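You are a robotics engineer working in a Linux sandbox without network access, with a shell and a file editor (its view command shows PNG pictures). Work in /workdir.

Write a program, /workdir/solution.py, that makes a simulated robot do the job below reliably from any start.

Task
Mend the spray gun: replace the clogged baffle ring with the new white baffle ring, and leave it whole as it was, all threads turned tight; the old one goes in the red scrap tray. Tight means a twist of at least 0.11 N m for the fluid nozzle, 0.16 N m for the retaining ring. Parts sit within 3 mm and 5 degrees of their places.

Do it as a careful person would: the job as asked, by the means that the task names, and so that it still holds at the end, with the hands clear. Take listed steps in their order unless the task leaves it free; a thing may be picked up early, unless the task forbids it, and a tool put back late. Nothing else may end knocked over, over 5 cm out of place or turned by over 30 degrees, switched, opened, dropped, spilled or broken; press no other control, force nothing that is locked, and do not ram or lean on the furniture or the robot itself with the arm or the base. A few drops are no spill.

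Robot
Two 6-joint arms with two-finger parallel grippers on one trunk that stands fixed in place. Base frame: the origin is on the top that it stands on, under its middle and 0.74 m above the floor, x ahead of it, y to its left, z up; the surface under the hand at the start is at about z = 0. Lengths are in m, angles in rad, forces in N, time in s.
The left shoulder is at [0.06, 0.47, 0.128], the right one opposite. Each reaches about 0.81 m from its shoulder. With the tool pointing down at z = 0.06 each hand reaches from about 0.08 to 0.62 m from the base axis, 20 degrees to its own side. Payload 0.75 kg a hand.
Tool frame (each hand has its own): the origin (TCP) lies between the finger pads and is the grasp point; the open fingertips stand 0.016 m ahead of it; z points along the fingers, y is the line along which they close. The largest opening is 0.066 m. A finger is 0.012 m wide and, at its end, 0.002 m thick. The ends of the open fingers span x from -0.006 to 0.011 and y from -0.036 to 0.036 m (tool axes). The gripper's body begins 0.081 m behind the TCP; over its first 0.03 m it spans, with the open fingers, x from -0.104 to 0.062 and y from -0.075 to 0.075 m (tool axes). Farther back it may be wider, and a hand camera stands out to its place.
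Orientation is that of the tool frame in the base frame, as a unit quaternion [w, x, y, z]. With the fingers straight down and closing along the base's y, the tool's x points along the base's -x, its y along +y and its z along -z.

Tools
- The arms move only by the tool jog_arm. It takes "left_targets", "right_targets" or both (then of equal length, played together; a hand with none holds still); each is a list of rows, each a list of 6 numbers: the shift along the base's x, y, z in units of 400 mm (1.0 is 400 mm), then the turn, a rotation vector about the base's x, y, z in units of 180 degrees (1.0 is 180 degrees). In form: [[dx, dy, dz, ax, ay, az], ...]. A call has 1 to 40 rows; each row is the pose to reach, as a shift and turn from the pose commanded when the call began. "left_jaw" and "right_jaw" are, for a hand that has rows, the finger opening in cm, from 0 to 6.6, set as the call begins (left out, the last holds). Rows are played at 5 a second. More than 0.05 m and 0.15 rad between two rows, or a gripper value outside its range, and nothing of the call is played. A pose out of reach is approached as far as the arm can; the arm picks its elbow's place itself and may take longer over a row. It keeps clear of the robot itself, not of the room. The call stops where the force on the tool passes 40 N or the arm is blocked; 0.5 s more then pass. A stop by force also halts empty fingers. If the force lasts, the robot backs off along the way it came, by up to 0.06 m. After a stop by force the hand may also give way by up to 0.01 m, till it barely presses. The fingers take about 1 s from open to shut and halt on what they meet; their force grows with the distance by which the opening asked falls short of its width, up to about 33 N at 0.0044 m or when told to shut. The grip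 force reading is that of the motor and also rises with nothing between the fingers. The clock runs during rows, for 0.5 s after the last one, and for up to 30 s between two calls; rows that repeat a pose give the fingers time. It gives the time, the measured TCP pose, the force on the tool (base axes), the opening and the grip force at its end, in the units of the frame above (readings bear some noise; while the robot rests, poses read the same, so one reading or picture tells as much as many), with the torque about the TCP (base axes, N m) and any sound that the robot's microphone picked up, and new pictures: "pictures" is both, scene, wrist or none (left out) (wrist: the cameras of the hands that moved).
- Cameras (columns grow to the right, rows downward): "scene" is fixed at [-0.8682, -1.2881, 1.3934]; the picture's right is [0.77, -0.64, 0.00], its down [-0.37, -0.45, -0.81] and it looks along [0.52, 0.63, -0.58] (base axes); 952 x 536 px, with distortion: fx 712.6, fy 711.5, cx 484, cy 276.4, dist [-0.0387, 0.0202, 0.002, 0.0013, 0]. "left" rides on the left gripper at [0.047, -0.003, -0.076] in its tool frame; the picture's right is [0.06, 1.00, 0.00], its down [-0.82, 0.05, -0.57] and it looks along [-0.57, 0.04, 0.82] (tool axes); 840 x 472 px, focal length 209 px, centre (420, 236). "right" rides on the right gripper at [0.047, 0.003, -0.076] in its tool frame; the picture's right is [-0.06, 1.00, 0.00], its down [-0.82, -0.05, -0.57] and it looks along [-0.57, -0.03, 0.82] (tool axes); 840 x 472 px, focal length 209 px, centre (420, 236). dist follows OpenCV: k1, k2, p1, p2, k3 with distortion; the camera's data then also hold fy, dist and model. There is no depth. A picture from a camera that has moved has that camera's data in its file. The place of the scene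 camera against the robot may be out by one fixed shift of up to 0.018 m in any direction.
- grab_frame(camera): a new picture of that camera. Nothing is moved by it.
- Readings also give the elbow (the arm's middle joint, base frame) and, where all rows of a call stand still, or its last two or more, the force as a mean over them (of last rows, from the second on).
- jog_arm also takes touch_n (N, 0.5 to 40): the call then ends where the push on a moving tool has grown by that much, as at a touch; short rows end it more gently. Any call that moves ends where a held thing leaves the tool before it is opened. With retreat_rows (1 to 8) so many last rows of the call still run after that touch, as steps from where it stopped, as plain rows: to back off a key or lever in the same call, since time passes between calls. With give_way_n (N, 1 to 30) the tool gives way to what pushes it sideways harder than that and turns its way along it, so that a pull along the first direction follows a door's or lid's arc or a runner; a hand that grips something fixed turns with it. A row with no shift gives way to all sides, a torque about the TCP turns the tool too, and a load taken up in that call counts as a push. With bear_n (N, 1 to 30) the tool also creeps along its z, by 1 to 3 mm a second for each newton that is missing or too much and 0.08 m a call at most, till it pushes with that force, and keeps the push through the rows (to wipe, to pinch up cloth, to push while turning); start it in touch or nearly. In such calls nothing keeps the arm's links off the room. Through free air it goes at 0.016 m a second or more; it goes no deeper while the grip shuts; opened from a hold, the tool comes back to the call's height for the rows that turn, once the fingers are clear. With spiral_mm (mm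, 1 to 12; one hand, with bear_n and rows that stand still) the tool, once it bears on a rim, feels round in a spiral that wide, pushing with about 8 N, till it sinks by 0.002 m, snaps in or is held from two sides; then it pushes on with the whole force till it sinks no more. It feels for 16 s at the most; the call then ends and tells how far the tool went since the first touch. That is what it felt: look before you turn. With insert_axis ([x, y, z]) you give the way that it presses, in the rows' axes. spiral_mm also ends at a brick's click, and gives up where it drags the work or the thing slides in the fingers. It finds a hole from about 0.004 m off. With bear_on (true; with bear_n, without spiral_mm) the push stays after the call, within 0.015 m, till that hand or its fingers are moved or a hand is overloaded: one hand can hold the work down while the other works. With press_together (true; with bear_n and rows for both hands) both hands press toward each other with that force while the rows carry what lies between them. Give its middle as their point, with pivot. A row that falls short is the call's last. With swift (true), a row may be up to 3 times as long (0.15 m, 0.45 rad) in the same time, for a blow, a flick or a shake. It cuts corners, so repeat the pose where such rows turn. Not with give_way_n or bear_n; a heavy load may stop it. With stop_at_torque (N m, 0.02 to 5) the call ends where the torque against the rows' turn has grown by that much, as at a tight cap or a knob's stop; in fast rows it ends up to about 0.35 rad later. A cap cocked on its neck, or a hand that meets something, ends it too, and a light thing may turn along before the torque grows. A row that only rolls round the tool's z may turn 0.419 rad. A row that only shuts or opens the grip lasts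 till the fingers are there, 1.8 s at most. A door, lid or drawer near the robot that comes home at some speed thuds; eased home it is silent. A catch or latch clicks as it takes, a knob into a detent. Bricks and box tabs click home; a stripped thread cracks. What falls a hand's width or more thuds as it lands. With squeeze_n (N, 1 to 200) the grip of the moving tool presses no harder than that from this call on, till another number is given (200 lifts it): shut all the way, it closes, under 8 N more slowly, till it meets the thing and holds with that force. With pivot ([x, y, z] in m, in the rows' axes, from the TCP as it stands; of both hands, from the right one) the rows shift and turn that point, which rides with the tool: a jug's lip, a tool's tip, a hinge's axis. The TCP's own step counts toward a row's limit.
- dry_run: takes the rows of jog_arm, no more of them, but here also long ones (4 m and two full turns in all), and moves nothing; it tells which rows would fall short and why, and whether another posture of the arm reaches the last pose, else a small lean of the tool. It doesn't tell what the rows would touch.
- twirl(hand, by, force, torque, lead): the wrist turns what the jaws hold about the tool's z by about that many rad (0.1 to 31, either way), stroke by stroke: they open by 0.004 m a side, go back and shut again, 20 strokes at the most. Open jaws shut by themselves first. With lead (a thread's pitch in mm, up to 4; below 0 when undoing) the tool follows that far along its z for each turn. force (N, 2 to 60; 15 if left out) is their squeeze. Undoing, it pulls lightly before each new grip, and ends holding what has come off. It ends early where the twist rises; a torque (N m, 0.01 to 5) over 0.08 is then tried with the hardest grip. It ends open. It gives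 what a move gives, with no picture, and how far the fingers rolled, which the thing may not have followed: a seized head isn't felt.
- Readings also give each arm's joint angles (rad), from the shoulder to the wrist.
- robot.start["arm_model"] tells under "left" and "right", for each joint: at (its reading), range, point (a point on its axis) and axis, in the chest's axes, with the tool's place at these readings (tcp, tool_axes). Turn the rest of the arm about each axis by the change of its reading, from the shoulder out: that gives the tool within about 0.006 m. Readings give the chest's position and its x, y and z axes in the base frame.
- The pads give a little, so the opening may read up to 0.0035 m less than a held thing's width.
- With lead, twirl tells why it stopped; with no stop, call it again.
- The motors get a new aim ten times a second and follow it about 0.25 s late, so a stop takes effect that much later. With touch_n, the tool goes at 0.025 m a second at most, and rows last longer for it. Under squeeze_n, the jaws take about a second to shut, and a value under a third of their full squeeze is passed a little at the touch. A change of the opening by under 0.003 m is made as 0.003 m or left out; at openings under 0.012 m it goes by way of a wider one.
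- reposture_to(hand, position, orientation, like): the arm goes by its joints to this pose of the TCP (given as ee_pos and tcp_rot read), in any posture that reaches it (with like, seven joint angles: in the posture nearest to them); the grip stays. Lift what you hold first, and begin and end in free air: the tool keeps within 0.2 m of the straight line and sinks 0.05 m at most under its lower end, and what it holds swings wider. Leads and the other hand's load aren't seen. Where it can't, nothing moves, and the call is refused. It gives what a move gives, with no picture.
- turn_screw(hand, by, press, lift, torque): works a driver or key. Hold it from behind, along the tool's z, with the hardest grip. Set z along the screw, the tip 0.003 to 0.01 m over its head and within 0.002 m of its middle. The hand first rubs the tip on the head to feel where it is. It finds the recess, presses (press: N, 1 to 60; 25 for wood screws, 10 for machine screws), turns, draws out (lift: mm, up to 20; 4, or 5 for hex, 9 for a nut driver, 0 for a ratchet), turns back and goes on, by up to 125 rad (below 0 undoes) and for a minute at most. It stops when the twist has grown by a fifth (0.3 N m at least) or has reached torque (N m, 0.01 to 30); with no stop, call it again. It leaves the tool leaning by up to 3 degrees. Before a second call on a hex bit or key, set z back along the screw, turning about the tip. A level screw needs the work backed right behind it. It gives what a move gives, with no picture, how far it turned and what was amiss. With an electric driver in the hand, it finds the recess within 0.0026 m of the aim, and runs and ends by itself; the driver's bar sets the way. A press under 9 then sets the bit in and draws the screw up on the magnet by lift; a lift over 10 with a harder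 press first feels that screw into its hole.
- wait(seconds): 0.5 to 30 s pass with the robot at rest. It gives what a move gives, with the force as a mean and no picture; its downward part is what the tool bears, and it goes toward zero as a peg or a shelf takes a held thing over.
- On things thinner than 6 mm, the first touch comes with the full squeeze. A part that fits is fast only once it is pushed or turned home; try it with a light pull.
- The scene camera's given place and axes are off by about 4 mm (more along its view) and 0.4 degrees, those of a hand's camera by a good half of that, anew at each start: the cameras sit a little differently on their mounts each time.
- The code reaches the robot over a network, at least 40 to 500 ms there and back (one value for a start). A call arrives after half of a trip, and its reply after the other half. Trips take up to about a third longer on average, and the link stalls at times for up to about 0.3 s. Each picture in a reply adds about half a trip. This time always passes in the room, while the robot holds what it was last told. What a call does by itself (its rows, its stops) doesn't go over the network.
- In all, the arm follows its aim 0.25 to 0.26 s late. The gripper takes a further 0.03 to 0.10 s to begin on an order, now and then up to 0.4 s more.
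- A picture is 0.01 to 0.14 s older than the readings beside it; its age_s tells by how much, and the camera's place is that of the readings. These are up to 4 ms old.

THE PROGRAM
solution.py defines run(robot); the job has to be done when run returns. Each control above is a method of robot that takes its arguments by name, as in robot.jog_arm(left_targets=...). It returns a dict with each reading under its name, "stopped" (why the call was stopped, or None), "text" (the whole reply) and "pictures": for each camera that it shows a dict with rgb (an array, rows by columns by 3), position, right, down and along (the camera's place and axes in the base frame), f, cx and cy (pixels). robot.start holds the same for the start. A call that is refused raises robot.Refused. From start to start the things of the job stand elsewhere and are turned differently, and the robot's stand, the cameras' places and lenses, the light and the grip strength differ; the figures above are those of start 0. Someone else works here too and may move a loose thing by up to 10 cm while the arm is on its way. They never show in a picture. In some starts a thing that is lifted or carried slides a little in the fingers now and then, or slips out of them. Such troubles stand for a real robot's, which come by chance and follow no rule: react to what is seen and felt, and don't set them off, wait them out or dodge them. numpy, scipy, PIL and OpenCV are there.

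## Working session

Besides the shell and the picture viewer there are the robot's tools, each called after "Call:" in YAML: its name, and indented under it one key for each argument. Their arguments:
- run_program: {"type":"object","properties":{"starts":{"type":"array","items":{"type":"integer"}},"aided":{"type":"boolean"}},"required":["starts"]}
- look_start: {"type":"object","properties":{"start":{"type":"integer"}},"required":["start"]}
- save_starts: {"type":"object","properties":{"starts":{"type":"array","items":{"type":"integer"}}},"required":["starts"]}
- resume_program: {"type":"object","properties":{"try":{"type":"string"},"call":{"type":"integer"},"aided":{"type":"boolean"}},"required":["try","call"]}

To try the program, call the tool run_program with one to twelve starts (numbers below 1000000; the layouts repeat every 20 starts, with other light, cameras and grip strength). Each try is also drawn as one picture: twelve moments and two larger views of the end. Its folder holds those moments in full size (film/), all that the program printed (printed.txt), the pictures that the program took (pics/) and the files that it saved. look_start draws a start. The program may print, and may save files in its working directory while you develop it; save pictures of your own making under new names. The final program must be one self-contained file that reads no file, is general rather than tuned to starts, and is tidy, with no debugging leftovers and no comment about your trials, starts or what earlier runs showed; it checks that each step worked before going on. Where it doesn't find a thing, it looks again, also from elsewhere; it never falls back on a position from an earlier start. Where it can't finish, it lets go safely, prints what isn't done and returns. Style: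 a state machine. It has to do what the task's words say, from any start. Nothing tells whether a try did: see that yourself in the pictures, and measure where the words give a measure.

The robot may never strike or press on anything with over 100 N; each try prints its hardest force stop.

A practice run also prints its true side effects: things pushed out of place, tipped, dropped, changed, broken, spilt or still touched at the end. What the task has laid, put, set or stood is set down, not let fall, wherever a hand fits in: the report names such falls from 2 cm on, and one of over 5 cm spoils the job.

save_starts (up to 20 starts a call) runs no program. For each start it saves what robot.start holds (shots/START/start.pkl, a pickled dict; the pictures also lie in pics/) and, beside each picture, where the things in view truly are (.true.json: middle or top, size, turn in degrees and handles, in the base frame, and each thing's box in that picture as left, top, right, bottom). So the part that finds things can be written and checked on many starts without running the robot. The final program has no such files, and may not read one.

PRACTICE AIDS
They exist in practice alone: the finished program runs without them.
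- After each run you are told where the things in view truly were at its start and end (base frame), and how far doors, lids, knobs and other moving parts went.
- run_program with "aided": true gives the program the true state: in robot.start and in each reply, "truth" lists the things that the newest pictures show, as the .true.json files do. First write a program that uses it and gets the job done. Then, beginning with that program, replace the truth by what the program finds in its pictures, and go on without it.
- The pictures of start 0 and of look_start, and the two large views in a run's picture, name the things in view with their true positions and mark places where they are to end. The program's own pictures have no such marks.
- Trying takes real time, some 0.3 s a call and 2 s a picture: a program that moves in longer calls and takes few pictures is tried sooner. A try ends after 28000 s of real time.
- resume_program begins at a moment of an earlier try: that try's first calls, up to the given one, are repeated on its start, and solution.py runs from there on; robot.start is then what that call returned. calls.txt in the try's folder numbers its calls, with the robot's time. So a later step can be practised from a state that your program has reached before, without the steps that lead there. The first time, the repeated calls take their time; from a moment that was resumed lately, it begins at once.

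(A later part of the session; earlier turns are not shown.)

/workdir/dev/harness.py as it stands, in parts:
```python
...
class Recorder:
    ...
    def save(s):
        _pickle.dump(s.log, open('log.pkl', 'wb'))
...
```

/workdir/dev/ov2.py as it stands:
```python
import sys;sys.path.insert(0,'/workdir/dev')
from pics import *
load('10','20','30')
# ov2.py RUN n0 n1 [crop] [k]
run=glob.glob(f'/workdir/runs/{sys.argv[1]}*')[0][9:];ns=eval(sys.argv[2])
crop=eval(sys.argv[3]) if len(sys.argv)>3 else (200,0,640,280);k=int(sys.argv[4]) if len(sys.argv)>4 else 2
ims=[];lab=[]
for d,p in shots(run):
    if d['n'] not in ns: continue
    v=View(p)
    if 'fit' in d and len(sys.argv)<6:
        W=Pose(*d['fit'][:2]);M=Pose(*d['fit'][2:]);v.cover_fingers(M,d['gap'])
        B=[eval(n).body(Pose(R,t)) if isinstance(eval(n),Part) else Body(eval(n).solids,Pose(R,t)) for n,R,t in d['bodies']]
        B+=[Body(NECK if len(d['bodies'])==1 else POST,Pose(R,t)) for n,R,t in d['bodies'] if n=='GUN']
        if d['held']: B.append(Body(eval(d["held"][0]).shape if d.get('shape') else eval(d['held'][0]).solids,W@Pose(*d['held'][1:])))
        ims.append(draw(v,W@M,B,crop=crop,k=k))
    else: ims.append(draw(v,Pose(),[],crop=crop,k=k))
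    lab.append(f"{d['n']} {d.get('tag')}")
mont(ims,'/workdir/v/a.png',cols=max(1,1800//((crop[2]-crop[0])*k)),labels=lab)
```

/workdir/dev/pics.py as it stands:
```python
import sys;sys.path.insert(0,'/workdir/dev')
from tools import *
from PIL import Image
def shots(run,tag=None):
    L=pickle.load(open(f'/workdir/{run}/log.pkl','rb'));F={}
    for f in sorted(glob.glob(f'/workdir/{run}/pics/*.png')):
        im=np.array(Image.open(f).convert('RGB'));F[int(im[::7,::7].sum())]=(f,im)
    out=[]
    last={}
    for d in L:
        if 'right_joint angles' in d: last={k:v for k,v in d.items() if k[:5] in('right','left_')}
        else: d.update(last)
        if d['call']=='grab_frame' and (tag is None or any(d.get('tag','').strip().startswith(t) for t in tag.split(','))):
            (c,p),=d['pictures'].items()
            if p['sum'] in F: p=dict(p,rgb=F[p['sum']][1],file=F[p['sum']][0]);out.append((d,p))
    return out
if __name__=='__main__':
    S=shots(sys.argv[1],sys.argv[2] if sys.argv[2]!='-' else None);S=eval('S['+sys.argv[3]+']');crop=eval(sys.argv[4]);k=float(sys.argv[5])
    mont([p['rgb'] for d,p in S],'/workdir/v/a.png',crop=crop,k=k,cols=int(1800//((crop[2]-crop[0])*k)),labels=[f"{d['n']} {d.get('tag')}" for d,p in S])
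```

```bash
cd /workdir; awk '$1>=835 && $1<=985' runs/038_start15/trace.txt | cut -c1-190 | sed 's/ true.*//' | head -90
```

```text
 836 r look3  rel[  0.9  -0.5 206.8] h74 GUN61/81 CAP20/33 | held[  0.6  -0.8 182.9] tl[-0.6 -0.2] in[ 5.4  0.  23.3] 0/0
 838 r look3  rel[  0.7   1.  202.2] h74 GUN61/83 CAP13/36 | held[  0.4   0.9 178.3] tl[-0.7 -0.6] in[ 5.4  0.  23.3] 0/0
 840 r look3  rel[ -0.4   0.6 197.1] h74 GUN49/74 NOZ0/4 CAP16/41 | held[ -0.6   0.5 173.2] tl[-0.9 -0.7] in[ 5.4  0.  23.3] 0/0
 842 r look3  rel[  0.6   0.1 194.7] h74 GUN51/71 NOZ7/10 CAP28/48 | held[  0.   -0.5 170.8] tl[-0.   0.5] in[ 5.4  0.  23.3] 0/0
 844 r look3  rel[  1.7  -0.3 193.1] h75 GUN53/72 NOZ2/16 CAP19/47 | held[  1.2  -0.9 169.2] tl[-0.1  0.4] in[ 5.4  0.  23.3] 0/0
 846 r look3  rel[  2.   -0.9 193.1] h74 GUN51/71 NOZ2/16 CAP24/49 | held[  1.3  -1.4 169.2] tl[0.2 0.3] in[ 5.4  0.  23.3] 0/0
 846 stir 1.0
 848 r look3  rel[  1.   -0.5 193.1] h74 GUN52/71 NOZ3/16 CAP22/47 | held[  0.4  -1.1 169.2] tl[0.2 0.5] in[ 5.4  0.  23.3] 0/0
 850 r look3  rel[  1.5   0.  193. ] h74 GUN51/71 NOZ3/16 CAP22/49 | held[  0.9  -0.6 169.1] tl[0.1 0.4] in[ 5.4  0.  23.3] 0/0
 850 stir 1.5
 852 r look3  rel[  1.1  -0.3 192.6] h74 GUN53/71 NOZ4/16 CAP13/48 | held[  0.4  -0.9 168.7] tl[0.3 0.3] in[ 5.4  0.  23.3] 0/0
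 854 r look3  rel[  0.7   0.1 192.9] h75 GUN49/71 NOZ3/16 CAP17/48 | held[ -0.   -0.5 169. ] tl[0.4 0.3] in[ 5.4  0.  23.3] 0/0
 854 stir 2.0
 856 r look3  rel[  0.8  -0.8 192.6] h74 GUN49/71 NOZ3/16 CAP12/49 | held[  0.1  -1.4 168.7] tl[0.3 0.3] in[ 5.4  0.  23.3] 0/0
 858 r look3  rel[  1.5   0.8 192.9] h74 GUN51/73 NOZ4/16 CAP15/51 | held[  1.    0.4 169. ] tl[-0.1 -0.1] in[ 5.4  0.  23.3] 0/0
 858 stir 2.5
 860 r look3  rel[  0.9   0.3 192.7] h74 GUN49/71 NOZ3/16 CAP13/50 | held[  0.2  -0.2 168.8] tl[0.3 0.3] in[ 5.4  0.  23.3] 0/0
 866 r look8  rel[  1.3   0.4 223.1] h74 GUN55/78 CAP15/20 | held[  0.3  -0.3 199.2] tl[1.  0.4] in[ 5.4  0.  23.3] 0/0
 873 r look3  rel[  0.3   0.3 218.9] h74 GUN56/80 CAP13/20 | held[ -0.4  -0.1 195. ] tl[ 0.3 -0.1] in[ 5.4  0.  23.3] 0/0
 875 r look3  rel[  1.7   0.5 215.4] h74 GUN57/82 CAP16/24 | held[  1.1   0.2 191.5] tl[ 0.2 -0.4] in[ 5.4  0.  23.3] 0/0
 877 r look3  rel[  0.5  -0.  214. ] h74 GUN58/80 CAP16/25 | held[ -0.2  -0.4 190.1] tl[ 0.3 -0.2] in[ 5.4  0.  23.3] 0/0
 877 stir 1.0
 879 r look3  rel[ -0.5   0.3 211.9] h74 GUN59/81 CAP18/26 | held[ -1.1  -0.2 188. ] tl[-0.   0.1] in[ 5.4  0.  23.3] 0/0
 881 r look3  rel[  1.6   0.6 205.8] h74 GUN59/83 CAP13/33 | held[  1.3   0.2 181.9] tl[-0.8 -0.2] in[ 5.4  0.  23.3] 0/0
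 883 r look3  rel[  1.1   0.3 204.3] h74 GUN56/81 CAP16/34 | held[  0.9  -0.1 180.4] tl[-0.9 -0.1] in[ 5.4  0.  23.3] 0/0
 885 r look3  rel[  0.4   0.4 200. ] h74 GUN52/73 CAP8/34 | held[  0.3   0.  176.1] tl[-1.1 -0.3] in[ 5.4  0.  23.3] 0/0
 887 r look3  rel[ -0.5   0.3 194.8] h74 GUN49/71 NOZ5/8 CAP17/44 | held[ -0.9  -0.4 170.9] tl[-0.3  0.4] in[ 5.4  0.  23.3] 0/0
 889 r look3  rel[  0.2   1.  194.4] h75 GUN51/73 NOZ7/12 CAP15/47 | held[ -0.1   0.3 170.5] tl[-0.7  0.5] in[ 5.4  0.  23.3] 0/0
 889 stir 1.0
 891 r look3  rel[  0.5   0.5 194. ] h74 GUN49/71 NOZ4/12 CAP12/48 | held[ -0.2   0.1 170.1] tl[0.3 0. ] in[ 5.4  0.  23.3] 0/0
 893 r look3  rel[  0.3   0.4 193.8] h74 GUN48/71 NOZ3/12 CAP16/48 | held[ -0.3  -0.1 169.9] tl[ 0.2 -0. ] in[ 5.4  0.  23.3] 0/0
 893 stir 1.5
 895 r look3  rel[ -0.1   1.4 194.9] h74 GUN50/72 NOZ7/10 CAP17/46 | held[ -0.7   0.8 171. ] tl[-0.   0.3] in[ 5.4  0.  23.3] 0/0
 897 r look3  rel[  1.3  -0.2 192.7] h75 GUN48/71 NOZ4/16 CAP15/49 | held[  0.7  -0.8 168.8] tl[-0.   0.3] in[ 5.4  0.  23.3] 0/0
 899 r look3  rel[  1.6   0.4 193.2] h74 GUN50/72 NOZ3/16 CAP17/50 | held[  1.1  -0.2 169.3] tl[-0.2  0.3] in[ 5.4  0.  23.3] 0/0
 899 stir 1.0
 901 r look3  rel[  0.9   0.9 193.3] h74 GUN49/71 NOZ3/16 CAP16/49 | held[  0.2   0.4 169.4] tl[0.2 0.1] in[ 5.4  0.  23.3] 0/0
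 903 r look3  rel[  1.3   1.2 194.5] h74 GUN53/72 NOZ3/16 CAP15/52 | held[  0.7   0.8 170.7] tl[0.1 0.1] in[ 5.4  0.  23.3] 0/0
 903 stir 1.5
 905 r look3  rel[  0.9   0.3 193.3] h74 GUN51/71 NOZ6/16 CAP16/48 | held[  0.3  -0.2 169.4] tl[0.1 0.2] in[ 5.4  0.  23.3] 0/0
 907 r look3  rel[  1.6   0.4 192.6] h74 GUN51/72 NOZ3/16 CAP14/50 | held[  1.   -0.1 168.7] tl[0.1 0.1] in[ 5.4  0.  23.3] 0/0
 907 stir 2.0
 909 r look3  rel[  1.7   0.5 192.8] h74 GUN52/72 NOZ7/16 CAP14/50 | held[  1.1  -0.  168.9] tl[0.1 0.1] in[ 5.4  0.  23.3] 0/0
 911 r look3  rel[  1.8   0.  193.1] h74 GUN53/72 NOZ7/16 CAP16/49 | held[  1.2  -0.4 169.2] tl[ 0.1 -0. ] in[ 5.4  0.  23.3] 0/0
 911 stir 2.5
 913 r look3  rel[  1.    0.6 193.6] h74 GUN52/72 NOZ4/16 CAP15/49 | held[  0.5  -0.  169.7] tl[-0.2  0.5] in[ 5.4  0.  23.3] 0/0
 923 r look8  rel[  1.    1.1 222.3] h75 GUN48/79 CAP15/20 | held[  0.2   0.4 198.5] tl[0.6 0.7] in[ 5.4  0.  23.3] 0/0
 927 r look3  rel[  0.6   0.9 216.5] h75 GUN53/80 CAP15/23 | held[  0.    0.3 192.6] tl[-0.   0.4] in[ 5.4  0.  23.3] 0/0
 928 r look3  rel[  0.7   0.9 216.6] h75 GUN50/80 CAP15/23 | held[  0.1   0.3 192.7] tl[-0.   0.4] in[ 5.4  0.  23.3] 0/0
 930 r look3  rel[  0.7   0.7 216.7] h75 GUN55/80 CAP15/22 | held[  0.1   0.1 192.8] tl[-0.   0.4] in[ 5.4  0.  23.3] 0/0
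 932 r look3  rel[ -0.6   0.2 212.6] h74 GUN54/81 CAP19/25 | held[ -1.   -0.4 188.7] tl[-0.5  0.2] in[ 5.4  0.  23.3] 0/0
 934 r look3  rel[  1.    1.1 211.8] h75 GUN56/83 CAP16/28 | held[  0.9   0.7 187.9] tl[-1.1 -0. ] in[ 5.4  0.  23.3] 0/0
 934 stir 1.0
 936 r look3  rel[ -0.9   0.4 208.2] h74 GUN54/80 CAP20/33 | held[ -1.4   0.  184.3] tl[-0.1 -0.2] in[ 5.4  0.  23.3] 0/0
 938 r look3  rel[  1.6   1.3 204.7] h74 GUN55/82 CAP13/32 | held[  1.4   1.  180.8] tl[-0.7 -0.3] in[ 5.4  0.  23.3] 0/0
 940 r look3  rel[  0.7   1.4 203.4] h74 GUN49/75 CAP15/34 | held[  0.4   1.  179.5] tl[-0.8 -0.2] in[ 5.4  0.  23.3] 0/0
 940 stir 1.0
 942 r look3  rel[ -0.5   0.1 201.6] h74 GUN50/72 CAP17/36 | held[ -1.3  -0.5 177.7] tl[0.4 0.3] in[ 5.4  0.  23.3] 0/0
 944 r look3  rel[  1.2   1.5 198.5] h74 GUN47/74 NOZ3/6 CAP13/43 | held[  0.8   1.1 174.6] tl[-0.2 -0.1] in[ 5.4  0.  23.3] 0/0
 946 r look3  rel[  0.6  -0.3 196.4] h74 GUN49/71 NOZ3/6 CAP16/43 | held[  0.1  -0.9 172.5] tl[-0.1  0.3] in[ 5.4  0.  23.3] 0/0
 948 r look3  rel[  2.3  -0.3 194.6] h74 GUN44/71 NOZ3/14 CAP12/49 | held[  1.5  -0.9 170.7] tl[0.3 0.4] in[ 5.4  0.  23.3] 0/0
 950 r look3  rel[  2.4  -0.3 193.5] h74 GUN48/71 NOZ7/16 CAP10/49 | held[  1.6  -0.9 169.6] tl[0.6 0.3] in[ 5.4  0.  23.3] 0/0
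 950 stir 1.0
 952 r look3  rel[  2.4  -0.6 193.8] h75 GUN49/71 NOZ6/16 CAP15/49 | held[  1.6  -1.1 169.9] tl[0.4 0.1] in[ 5.4  0.  23.3] 0/0
 954 r look3  rel[  2.9  -0.5 193.6] h74 GUN52/73 NOZ5/15 CAP19/52 | held[  2.1  -0.9 169.7] tl[ 0.5 -0.2] in[ 5.4  0.  23.3] 0/0
 954 stir 1.5
 956 r look3  rel[  1.2  -1.3 193.3] h74 GUN51/71 NOZ5/12 CAP16/47 | held[  0.5  -1.9 169.4] tl[0.3 0.4] in[ 5.4  0.  23.3] 0/0
 958 r look3  rel[  2.2  -0.6 193.1] h74 GUN51/72 NOZ7/16 CAP19/50 | held[  1.6  -1.  169.2] tl[0.1 0. ] in[ 5.4  0.  23.3] 0/0
 958 stir 2.0
 960 r look3  rel[  2.   -0.6 193. ] h75 GUN49/71 NOZ7/16 CAP18/48 | held[  1.4  -1.2 169.1] tl[0.1 0.4] in[ 5.4  0.  23.3] 0/0
 962 r look3  rel[  2.3  -0.8 193.3] h74 GUN47/72 NOZ7/16 CAP20/50 | held[  1.6  -1.3 169.4] tl[0.1 0.2] in[ 5.4  0.  23.3] 0/0
 962 stir 2.5
 964 r look3  rel[  1.5  -1.  193.2] h74 GUN49/71 NOZ7/16 CAP18/49 | held[  0.8  -1.6 169.3] tl[0.3 0.3] in[ 5.4  0.  23.3] 0/0
 968 TROUBLE fit the ring : the retaining ring does not go onto the gun
 968 Setback: the retaining ring does not go onto the gun
 972 == fit the ring
 973 MOVED spray gun vice [0.264, 0.097, 0.083] -> [0.312, 0.058, 0.083] -142.0 -176.0 tilt 0 since 972
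 973 MOVED white baffle ring [0.226, 0.058, 0.149] -> [0.258, 0.047, 0.149] -52.0 -86.0 tilt 0 since 972
 973 MOVED brass air cap [0.225, 0.057, 0.172] -> [0.257, 0.047, 0.172] -145.0 -142.0 tilt 0 since 972
 973 MOVED fluid nozzle [0.225, 0.057, 0.167] -> [0.257, 0.046, 0.167] 125.0 91.0 tilt 0 since 972
 974 r sight parts board True [ 319.6 -237.8] -93 err[ 4.1  1.3  0.   0.   0.  -0.1] rel[ 74.7  -8.4 197.5] h48  | held[ 78.5 -11.8 174.1] tl[-10.4   9.3] in[ 5.4  0.  23.3] 0/0
 976 r look16  rel[87.   7.5 93.4] h43 BOA42/48 | held[87.9  6.  69.6] tl[-3.4  4.7] in[ 5.4  0.  23.3] 0/0
 978 r look8  rel[85.7  2.2 45.1] h44 BOA30/41 | held[84.9  2.8 22.3] tl[ 3.9 -3. ] in[ 4.7 -0.1 22.4] 40/79
 981 r look3  rel[80.2 -0.1 35. ] h45 BOA34/46 | held[81.  -1.  12.4] tl[ 2.9 -2. ] in[ 4.7 -0.  22.1] 73/80
 985 r look16 True rel[77.1  1.9 73.1] h47 BOA48/60 RIN96/96 | ring[80.   0.4  8. ]
```

```bash
cd /workdir; cat dev/jl.py; python3 dev/jl.py 038_start15 960 975; grep "==" runs/038_start15/trace.txt | head -20
```

```text
# jl.py RUN n0 n1 : the moving calls
import pickle,numpy as np,sys,glob
np.set_printoptions(precision=3,suppress=True,linewidth=220)
L=pickle.load(open(glob.glob(f'/workdir/runs/{sys.argv[1]}*/log.pkl')[0],'rb'))
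for d in L:
    if int(sys.argv[2])<=d['n']<=int(sys.argv[3]) and d['call']!='grab_frame' and d['call']!='start':
        s='left' if 'left_targets' in d['args'] or d['args'].get('hand')=='left' else 'right'
        r=np.array(d['args'].get(s+'_targets',[[0]*6]))
        print(d['n'],s[0],d['call'][:3],len(r),(r[-1]*[400,400,400,180,180,180]).round(0),(np.array(d[s+'_ee_pos'])*1000).round(0),'F',np.round(d[s+'_wrist_force']),'q',np.delete(d[s+'_joint angles'],2),'g%.1f'%(d[s+'_finger_gap']*1000),(d['stopped'] or '')[:16])
961 r jog 6 [ 0.  0. -2. -0. -0. -0.] [228.  62. 192.] F [ -2. -10.  -3.] q [ 1.288  0.572  0.871 -0.066  1.459 -0.026] g44.5 
963 r jog 29 [-0.  0.  3.  0.  0.  0.] [229.  62. 192.] F [-0.  1.  1.] q [ 1.286  0.574  0.869 -0.063  1.457 -0.031] g44.5 
965 r jog 6 [ 0. -0.  5.  0. -0.  0.] [230.  62. 193.] F [ 4. 13.  4.] q [ 1.286  0.572  0.869 -0.073  1.456 -0.031] g44.5 
966 r jog 7 [ 0. -0.  7.  0. -0. -0.] [230.  62. 201.] F [ 4. 13.  4.] q [ 1.286  0.572  0.845 -0.07   1.478 -0.031] g44.5 
967 r jog 7 [-0. -0.  6. -1.  0. -0.] [230.  61. 211.] F [ -5. -16.  -8.] q [ 1.286  0.593  0.771 -0.07   1.545 -0.033] g44.5 
968 r jog 6 [ 0.  0.  6.  0. -0.  0.] [231.  62. 216.] F [2. 7. 3.] q [ 1.286  0.593  0.754 -0.072  1.545 -0.033] g44.5 
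969 r jog 1 [0. 0. 0. 0. 0. 0.] [230.  62. 216.] F [ 3. 11.  5.] q [ 1.286  0.593  0.756 -0.072  1.545 -0.033] g44.5 
970 r jog 6 [ 0.  0.  5.  0. -0. -0.] [231.  62. 218.] F [ 3. 12.  5.] q [ 1.286  0.593  0.747 -0.072  1.55  -0.033] g44.5 
971 l jog 1 [0. 0. 0. 0. 0. 0.] [251. 424. 290.] F [ 1.  0. -0.] q [ 0.154 -0.518  1.85   0.082  1.806  0.18 ] g32.4 
972 l jog 6 [0. 0. 0. 0. 0. 0.] [251. 424. 290.] F [-2.  2. -2.] q [ 0.159 -0.518  1.85   0.077  1.806  0.183] g46.4 
973 r jog 19 [  77. -373.  -29.  -14.    9.  -27.] [ 308. -312.  197.] F [-3. -2. -2.] q [ 0.607 -0.201  1.895 -0.058  1.461 -0.227] g44.5 
975 r jog 9 [  11.   -6. -104.    6.   -7.   -2.] [ 316. -320.   92.] F [ 4.  2. -2.] q [ 0.55  -0.18   2.251 -0.037  0.927 -0.218] g44.5 
   0 == find the things
  27 == unscrew the ring
  89 == take off the ring
 136 == take off the cap
 177 == unscrew the nozzle
 230 == take off the nozzle
 271 == scrap the old baffle
 306 == fit the new baffle
 355 == align the new baffle
 356 == fit the nozzle
 453 == tighten the nozzle
 651 == fit the cap
 735 == fit the ring
 972 == fit the ring
1011 == fit the ring
1065 == fit the ring
1119 == fit the ring
1173 == fit the ring
```

```bash
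cd /workdir; awk '$1>=735 && $1<=790' runs/038_start15/trace.txt | cut -c1-200 | head -24; python3 dev/jl.py 038_start15 745 765; python3 dev/ov2.py 038_start15 "[$(awk '$1>=745 && $1<=775 && ($3 ~ /look|sight/) {printf "%s,",$1}' runs/038_start15/trace.txt)860,978]" '(270,60,570,330)' 2
```

```text
 735 r look8 True rel[ -0.2   5.1 183.3] h-64 GUN34/43 NOZ8/16 CAP68/100 | cap[ -0.3   0.  153.3] y-0.9 true [226.  55.] z154 y-144 t10
 735 == fit the ring
 738 r sight parts board True [ 316.  -235.7] -93 err[4.5 2.3 0.1 0.  0.  0.5] rel[ 79.    1.2 207.2] h47 
 741 r look16 True rel[86.3  4.1 92.7] h43 BOA50/62 RIN96/96 | ring[82.2  0.1  7.7] true [ 305. -314.] z8 y27 t0
 744 r look8 True rel[83.1  0.4 53.5] h45 BOA39/55 RIN81/96 | ring[81.8 -0.   7.7] true [ 305. -314.] z8 y27 t0
 747 r look8 True rel[81.8  0.9 41. ] h45 BOA32/52 RIN68/96 | ring[81.7 -0.1  7.6] true [ 305. -314.] z8 y27 t0
 754 r look8 True rel[81.1  0.3 31.7] h45 BOA32/49 RIN61/96 | ring[81.5 -0.1  7.6] true [ 305. -314.] z8 y27 t0
 760 grip retaining ring 44.9
 765 r sight spray gun True [227.9  58.8] -143 err[ 1.4  4.3 -0.   0.   0.   3.5] rel[  6.    3.9 236.5] h75  | held[  5.8   3.1 212.6] tl[-0.9  0.8] in[ 5.4  0.  23.3] 0/0 true [222.  48.] z212 y59 t
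 766 r look16  rel[  8.8   6.4 235.9] h75 GUN62/83 CAP19/19 | held[  8.2   5.4 212. ] tl[-0.1  1.4] in[ 5.4  0.  23.3] 0/0 true [222.  48.] z212 y59 t1
 769 r look8  rel[ -0.2   0.1 221.7] h74 GUN56/81 CAP19/20 | held[ -0.6  -0.1 197.8] tl[-0.5 -0.7] in[ 5.4  0.  23.3] 0/0 true [225.  58.] z198 y58 t1
 773 r look3  rel[  0.3   0.2 216.5] h74 GUN55/80 CAP20/23 | held[ -0.2  -0.2 192.6] tl[-0.2 -0.2] in[ 5.4  0.  23.3] 0/0 true [225.  58.] z193 y58 t1
 775 r look3  rel[  0.5   0.4 211.5] h74 GUN57/82 CAP21/26 | held[ -0.    0.2 187.6] tl[-0.1 -0.5] in[ 5.4  0.  23.3] 0/0 true [225.  57.] z188 y58 t1
 777 r look3  rel[  0.2   0.2 206.7] h74 GUN54/81 CAP21/33 | held[ -0.4  -0.  182.8] tl[-0.1 -0.5] in[ 5.4  0.  23.3] 0/0 true [225.  58.] z183 y58 t1
 779 r look3  rel[  0.3   0.5 203. ] h74 GUN59/82 CAP15/36 | held[ -0.1   0.3 179.1] tl[-0.4 -0.7] in[ 5.4  0.  23.3] 0/0 true [225.  57.] z180 y58 t1
 781 r look3  rel[  0.6  -0.4 197.5] h74 GUN58/82 NOZ0/2 CAP14/40 | held[  0.2  -0.3 173.6] tl[-0.5 -1.1] in[ 5.4  0.  23.3] 0/0 true [225.  57.] z173 y58 t1
 783 r look3  rel[  1.8   0.8 196.1] h74 GUN51/73 NOZ2/10 CAP20/48 | held[  0.9   0.6 172.2] tl[ 0.8 -0.5] in[ 5.4  0.  23.3] 0/0 true [226.  56.] z172 y57 t1
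 783 stir 1.0
 785 r look3  rel[ -0.7  -0.1 196.1] h74 GUN49/71 NOZ0/2 CAP18/44 | held[ -1.4  -0.6 172.2] tl[0.3 0.3] in[ 5.4  0.  23.3] 0/0 true [226.  58.] z173 y58 t0
 787 r look3  rel[ -0.    0.1 195.5] h74 GUN48/71 NOZ1/6 CAP18/44 | held[ -0.6  -0.4 171.6] tl[-0.   0.2] in[ 5.4  0.  23.3] 0/0 true [225.  57.] z172 y58 t0
 787 stir 1.5
 789 r look3  rel[  0.3   0.4 195.9] h74 GUN53/71 NOZ3/8 CAP19/44 | held[ -0.3  -0.2 172. ] tl[0.1 0.4] in[ 5.4  0.  23.3] 0/0 true [225.  57.] z172 y58 t0
745 r jog 4 [ -0.   2. -13.   0.   1.   1.] [ 308. -312.   39.] F [ 4.  2. -2.] q [ 0.564 -0.131  2.435  0.007  0.576 -0.283] g60.8 
746 r jog 5 [-0.  0.  0. -0.  0.  0.] [ 308. -312.   40.] F [ 3.  2. -4.] q [ 0.564 -0.131  2.435  0.01   0.576 -0.284] g60.8 
748 r jog 8 [ -0.   0. -10.  -1.   1.   0.] [ 307. -312.   30.] F [-2. -1. -3.] q [ 0.564 -0.096  2.435  0.014  0.567 -0.286] g60.8 
749 r jog 5 [ 0.  0.  0.  0. -0.  0.] [ 308. -311.   30.] F [ 5.  5. -5.] q [ 0.565 -0.096  2.435  0.016  0.557 -0.293] g60.8 
750 r jog 5 [-0. -0. -0. -0.  0. -0.] [ 306. -312.   30.] F [ 1.  0. -5.] q [ 0.565 -0.096  2.435  0.009  0.567 -0.276] g60.8 
751 r jog 5 [ 0.  0.  0.  0. -0.  0.] [ 308. -311.   30.] F [ 1.  0. -3.] q [ 0.565 -0.096  2.435  0.01   0.56  -0.281] g60.8 
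752 r jog 5 [-0.  0. -0. -0.  0.  0.] [ 307. -312.   30.] F [ 3.  0. -1.] q [ 0.565 -0.096  2.435  0.012  0.567 -0.281] g60.8 
753 r jog 5 [ 0.  0.  0. -0. -0.  0.] [ 307. -311.   30.] F [ 3.  2. -2.] q [ 0.567 -0.098  2.435  0.012  0.562 -0.286] g60.8 
755 r jog 5 [-0.  0.  0.  0.  0. -0.] [ 307. -311.   30.] F [ 3.  2. -3.] q [ 0.567 -0.098  2.435  0.012  0.562 -0.286] g60.8 
756 r jog 5 [-0. -0. -0. -0.  0. -0.] [ 306. -311.   30.] F [ 2.  2. -2.] q [ 0.567 -0.098  2.436  0.012  0.565 -0.286] g60.8 
757 r jog 5 [-0. -0. -0. -0.  0. -0.] [ 306. -311.   30.] F [2. 2. 0.] q [ 0.567 -0.098  2.436  0.012  0.565 -0.286] g60.8 
758 r jog 5 [ 0. -0.  0.  0.  0. -0.] [ 306. -311.   30.] F [ 2.  2. -2.] q [ 0.567 -0.098  2.436  0.012  0.565 -0.286] g60.8 
759 r jog 5 [ 0. -0.  0.  0.  0. -0.] [ 306. -311.   30.] F [ 4.  2. -1.] q [ 0.567 -0.098  2.436  0.012  0.564 -0.283] g60.8 
760 r jog 6 [0. 0. 0. 0. 0. 0.] [ 306. -312.   30.] F [ 0. -1.  0.] q [ 0.565 -0.099  2.436  0.016  0.567 -0.283] g44.9 
761 r jog 6 [-0. -0.  4.  0. -0. -0.] [ 307. -311.   36.] F [ 3.  4. -0.] q [ 0.565 -0.117  2.436  0.016  0.571 -0.286] g44.9 
762 r jog 6 [-0. -0.  5.  0. -0. -0.] [ 306. -312.   40.] F [-0. -1. -1.] q [ 0.564 -0.138  2.436  0.019  0.586 -0.281] g44.9 
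763 r jog 12 [ -3.  -1. 194.   0.  -0.  -0.] [ 304. -311.  232.] F [-1.  1. -3.] q [ 0.571 -0.386  1.965  0.01   1.312 -0.262] g44.9 
764 r jog 18 [-79. 364.   6.   1.  -1.  27.] [225.  52. 234.] F [ -4. -14.  -8.] q [ 1.283  0.545  0.782 -0.052  1.562 -0.035] g44.9 
```

View /workdir/v/a.png

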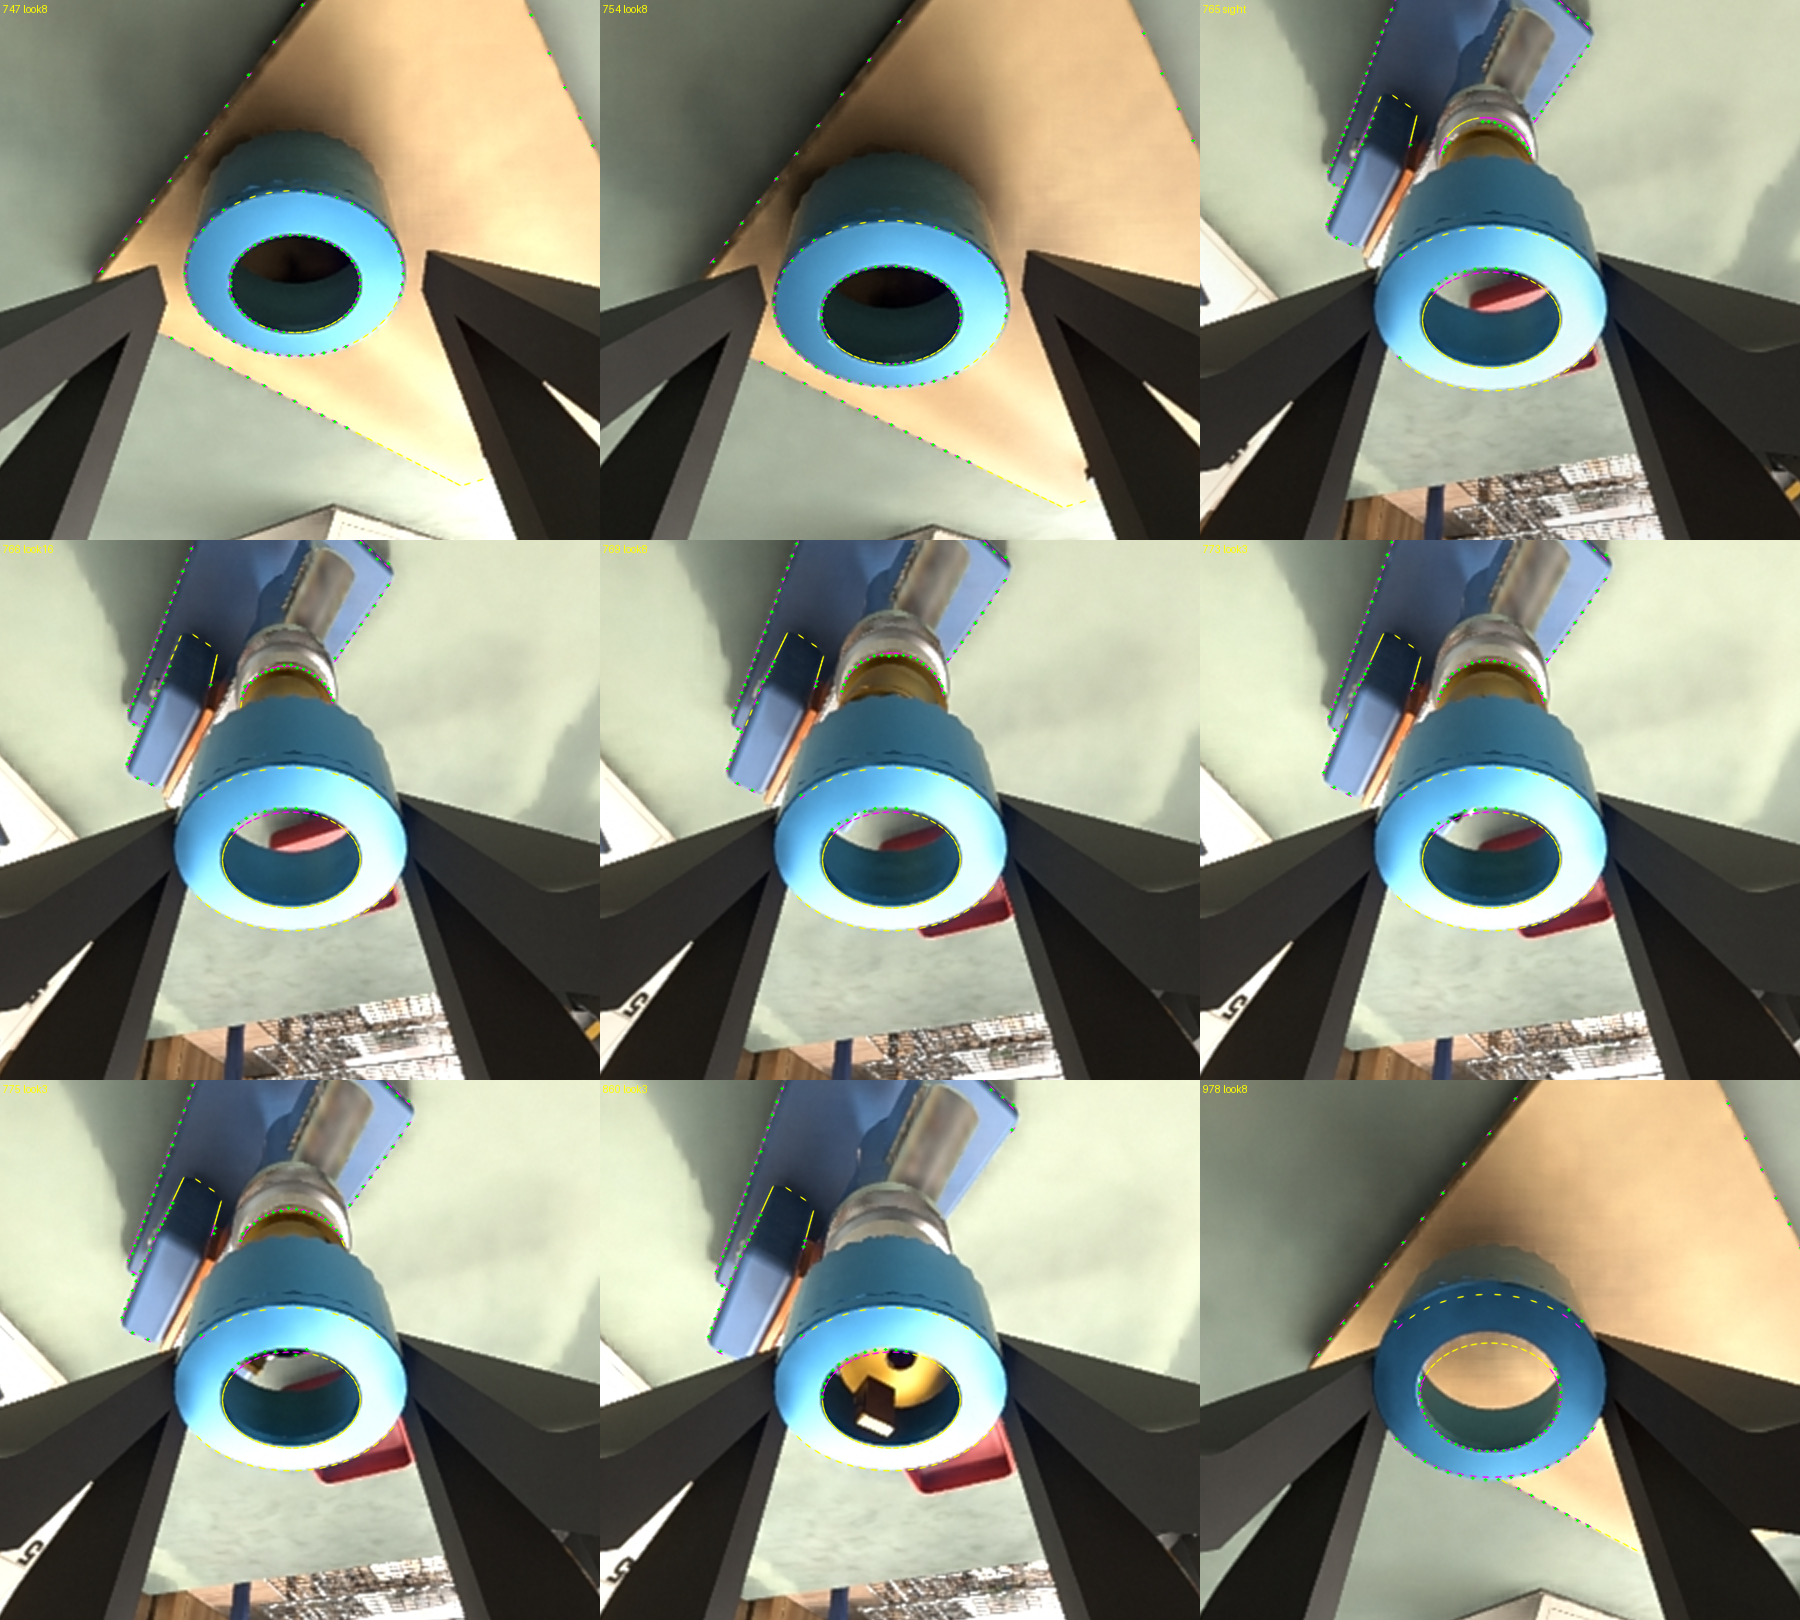

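```bash
cd /workdir; awk '$1>=672 && $1<=735' runs/038_start15/trace.txt | cut -c1-200 | sed 's/rel\[[^]]*\]//'; echo; grep -n "==\|TROUBLE" runs/038_start6/trace.txt | cut -d: -f2-; awk '$1>=720 && $1<=790' runs/038_start6/trace.txt | cut -c1-200 | sed 's/rel\[[^]]*\]//' | head -30
```

```text
 675 r sight spray gun True [225.2  56.9] -145 err[ 2.4  4.1 -0.   0.   0.   6.3]  h-55  | held[  5.9   1.3 205.7] tl[-0.1  0.2] in[-4.2 -0.1 26.6] 71/76 y5.8 true [218.  51.] z2
 676 r look16   h-56 GUN31/44 | held[  6.2  -1.8 206.5] tl[-0.3 -0.6] in[-4.2 -0.1 26.5] 71/76 y5.0 true [218.  51.] z206 y-138 t1
 683 r look8   h-62 GUN36/44 | held[ -0.2   0.3 188.6] tl[-0.2 -0.5] in[-4.4 -0.1 26.4] 66/70 y-0.8 true [225.  53.] z188 y-143 t1
 690 r look3   h-62 GUN24/35 | held[ -0.8   0.7 184.2] tl[ 0.  -0.9] in[-4.5 -0.  26.4] 68/70 y-0.5 true [225.  53.] z184 y-143 t1
 694 r look3   h-61 GUN24/35 | held[  0.2  -0.6 186.6] tl[ 0.1 -0.2] in[-4.3 -0.1 26.5] 69/70 y-0.0 true [224.  53.] z186 y-142 t2
 700 r look3   h-61 GUN27/35 | held[ -0.6   0.2 185.5] tl[ 0.2 -0.9] in[-4.5 -0.  26.5] 68/70 y-0.1 true [225.  53.] z185 y-143 t2
 707 r look3   h-61 GUN28/35 | held[  0.3   0.  185.7] tl[-0.  -0.9] in[-4.5 -0.  26.4] 67/70 y-0.1 true [224.  52.] z185 y-143 t1
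 709 r look3   h-61 GUN28/36 | held[  0.2   0.3 179.3] tl[-0.1 -1. ] in[-4.5 -0.  26.4] 68/70 y-0.1 true [224.  52.] z179 y-143 t1
 711 r look3   h-61 GUN30/38 | held[  1.    0.7 177.7] tl[-0.2 -0.8] in[-4.3 -0.1 26.4] 67/70 y0.3 true [224.  52.] z177 y-142 t1
 713 r look3   h-61 GUN30/38 | held[  0.3   0.9 171.9] tl[-0.3 -0.9] in[-4.3 -0.1 26.5] 67/70 y0.2 true [225.  52.] z171 y-142 t1
 715 r look3   h-61 GUN32/40 | held[  0.4  -0.2 170.7] tl[-0.3 -0.6] in[-4.3 -0.  26.5] 73/76 y0.4 true [224.  53.] z170 y-143 t1
 715 stir 1.0
 717 r look3   h-62 GUN30/40 | held[  0.2  -1.5 169.3] tl[-0.1  0.8] in[-4.1 -0.2 26.8] 69/76 y-0.8 true [224.  54.] z168 y-143 t2
 719 r look3   h-61 GUN28/40 | held[  0.4  -0.9 169.2] tl[0.1 0.4] in[-4.2 -0.2 26.7] 68/76 y0.1 true [224.  54.] z168 y-142 t2
 719 stir 1.0
 721 r look3   h-61 GUN31/41 | held[ -1.   -1.7 167. ] tl[0.  0.6] in[-4.2 -0.2 26.8] 69/75 y0.1 true [225.  55.] z166 y-142 t2
 723 r look3   h-60 GUN32/41 | held[ -1.5  -2.  166.3] tl[0.4 1.6] in[-3.9 -0.1 27. ] 64/74 y0.6 true [225.  55.] z165 y-142 t3
 723 stir 1.0
 725 r look3   h-61 GUN25/40 | held[ -1.   -1.  165.6] tl[0.7 1.7] in[-3.9 -0.2 27.7] 62/77 y0.2 true [225.  54.] z165 y-141 t5
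 727 r look3   h-61 GUN27/40 | held[ -1.1  -0.9 164.8] tl[0.9 1.7] in[-4.3 -0.1 28.3] 59/77 y0.6 true [225.  54.] z164 y-141 t5
 727 stir 1.5
 729 r look3   h-62 GUN29/40 | held[ -1.4   1.9 161.4] tl[ 0.9 -1.5] in[-6.1  0.3 29.6] 59/79 y2.4 true [226.  54.] z161 y-141 t10
 731 r look3   h-64 GUN24/38 | held[ -1.2   1.4 155.2] tl[-0.3 -0.6] in[-6.2  0.3 30. ] 58/79 y-0.3 true [226.  55.] z156 y-144 t10
 733 r look3   h-64 GUN30/40 | held[ -1.9   0.6 153.3] tl[-0.2  0.4] in[-5.9  0.3 30. ] 56/79 y-0.2 true [226.  55.] z154 y-143 t10
 735 r look8 True  h-64 GUN34/43 NOZ8/16 CAP68/100 | cap[ -0.3   0.  153.3] y-0.9 true [226.  55.] z154 y-144 t10
 735 == fit the ring

   0 == find the things
  33 == unscrew the ring
 112 == take off the ring
 162 == take off the cap
 201 == unscrew the nozzle
 276 == take off the nozzle
 316 == scrap the old baffle
 354 == fit the new baffle
 421 == align the new baffle
 422 == fit the nozzle
 468 == tighten the nozzle
 694 == fit the cap
 914 TROUBLE fit the cap : the air cap does not go onto the gun
 919 == fit the cap
1007 == fit the ring
1079 == align the cap
1080 == tighten the ring
1323 == check the cap
1326 == check the tray
1331 == clear the hands
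 724 r sight spray gun True [266.5   6.5] -105 err[-0.8 -0.4  0.   0.   0.   0.4]  h-163  | held[ -7.   -7.5 204.1] tl[-2. -2.] in[-2.1  0.3 28.6] 51/70 y6.7 true [258.  20.] z20
 725 r look16   h-162 GUN39/61 NEW4/5 | held[ -5.5  -4.  205.1] tl[-1.6 -1. ] in[-2.1  0.3 28.6] 52/70 y7.3 true [258.  20.] z205 y-100 t1
 729 r look8   h-169 GUN43/70 | held[ -0.9  -1.2 188.8] tl[-0.1  0.7] in[-2.1  0.3 28.4] 45/69 y0.2 true [260.  13.] z187 y-107 t3
 736 r look3   h-169 GUN46/69 | held[ -0.8  -0.7 184. ] tl[0.1 0.6] in[-2.   0.3 28.3] 47/69 y0.5 true [261.  13.] z182 y-106 t3
 743 r look3   h-169 GUN44/69 | held[  0.1   0.3 185.2] tl[0.1 0.4] in[-2.   0.3 28.4] 50/70 y0.2 true [261.  11.] z184 y-107 t3
 749 r look3   h-169 GUN41/69 | held[ -0.5   0.4 186.2] tl[0.3 0.4] in[-2.1  0.3 28.5] 49/70 y0.6 true [261.  12.] z185 y-106 t3
 755 r look3   h-169 GUN41/69 | held[  0.   -0.8 185.2] tl[-0.1  0.8] in[-2.1  0.3 28.4] 48/69 y0.2 true [260.  12.] z184 y-107 t3
 757 r look3   h-169 GUN44/69 | held[ -0.4   0.2 183.7] tl[-0.   0.5] in[-2.1  0.3 28.5] 49/71 y0.1 true [261.  12.] z182 y-107 t3
 759 r look3   h-169 GUN43/70 | held[  0.3   0.1 177.9] tl[-0.2  0.4] in[-2.1  0.3 28.5] 49/70 y0.1 true [261.  12.] z177 y-107 t3
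 761 r look3   h-170 GUN42/67 | held[ -0.8  -0.1 177.1] tl[-0.1  0.5] in[-2.1  0.3 28.5] 45/70 y-0.2 true [261.  12.] z176 y-107 t3
 761 stir 1.0
 763 r look3   h-169 GUN44/70 | held[  0.6   0.3 173.4] tl[-0.1 -0.2] in[-2.   0.3 28.4] 46/70 y0.1 true [261.  11.] z172 y-107 t3
 765 r look3   h-170 GUN42/66 | held[ -0.5   0.5 170.6] tl[-0.5 -0.3] in[-2.   0.3 28.5] 48/70 y-0.4 true [262.  12.] z170 y-107 t3
 767 r look3   h-170 GUN43/68 | held[ -1.2  -0.9 167.4] tl[-0.4 -0.2] in[-2.1  0.3 28.5] 49/70 y-0.2 true [260.  13.] z167 y-107 t3
 769 r look3   h-170 GUN41/63 | held[ -1.6  -1.  166.9] tl[-0.3 -0.5] in[-2.1  0.3 28.5] 50/70 y-0.6 true [260.  14.] z166 y-107 t3
 769 stir 1.0
 771 r look3   h-169 GUN43/67 | held[ -1.1  -1.4 166.8] tl[ 0.6 -0.2] in[-2.2  0.3 28.6] 50/70 y0.4 true [260.  13.] z166 y-106 t4
 773 r look3   h-169 GUN38/63 | held[ -1.1  -1.  167.2] tl[ 0.7 -0.9] in[-2.1  0.3 28.6] 47/70 y-0.2 true [260.  13.] z166 y-107 t4
 773 stir 1.5
 775 r look3   h-169 GUN46/71 | held[ -0.8  -1.2 167.3] tl[0.2 0.2] in[-2.2  0.3 28.6] 49/70 y0.3 true [260.  13.] z166 y-107 t3
 777 r look3   h-170 GUN39/62 | held[ -1.1  -1.  167.2] tl[ 0.3 -0.6] in[-2.1  0.3 28.5] 49/70 y-0.2 true [260.  13.] z166 y-107 t3
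 777 stir 2.0
 779 r look3   h-169 GUN41/65 | held[ -1.7  -0.9 166.6] tl[ 0.5 -0.2] in[-2.   0.3 28.5] 49/71 y0.1 true [260.  14.] z165 y-107 t3
 781 r look3   h-169 GUN41/62 | held[ -1.6  -1.  166.7] tl[ 0.4 -0.6] in[-2.   0.3 28.5] 48/71 y-0.0 true [260.  14.] z166 y-107 t3
 781 stir 2.5
 783 r look3   h-169 GUN43/69 | held[ -1.2  -0.8 167.4] tl[ 0.3 -0.1] in[-2.   0.3 28.5] 49/70 y0.3 true [261.  13.] z166 y-107 t3
 789 r look8   h-169 GUN46/67 | held[ -0.7  -0.8 191. ] tl[ 0.2 -0.4] in[-2.   0.3 28.4] 51/71 y0.1 true [261.  11.] z190 y-106 t3
```

```bash
cd /workdir; python3 dev/ov2.py 038_start15 "[675,676,683,707,715,735]" '(220,0,620,300)' 1; cp v/a.png v/b1.png; python3 dev/ov2.py 038_start15 "[676,683,707]" '(270,20,570,290)' 2; cp v/a.png v/b1.png;  python3 dev/ov2.py 038_start6 "[725,729,755]" '(270,20,570,290)' 2; python3 -c "
from PIL import Image
a,b=Image.open('/workdir/v/b1.png'),Image.open('/workdir/v/a.png');c=Image.new('RGB',(a.width,a.height+b.height));c.paste(a,(0,0));c.paste(b,(0,a.height));c.save('/workdir/v/a.png')"; python3 dev/jl.py 038_start15 700 706 | head -2;python3 dev/jl.py 038_start6 750 754 | head -2
```

```text
701 r jog 5 [-0. -0. -0. -0.  0. -0.] [230.  46. 204.] F [-1. -3. -3.] q [1.159 0.499 0.976 0.258 1.428 2.189] g27.3 
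702 r jog 5 [-0.  0.  0.  0.  0.  0.] [230.  48. 205.] F [-1. -4. -4.] q [1.159 0.499 0.976 0.264 1.417 2.178] g27.3 
750 r jog 5 [-1.  0.  1.  0.  0. -0.] [257.   7. 212.] F [-0.  1. -3.] q [ 1.274  0.443  1.028 -0.251  1.504 -2.049] g27.3 
751 r jog 5 [ 0. -0.  0. -0. -0. -0.] [257.   6. 212.] F [-3. -9. -8.] q [ 1.274  0.443  1.026 -0.251  1.51  -2.049] g27.3 
```

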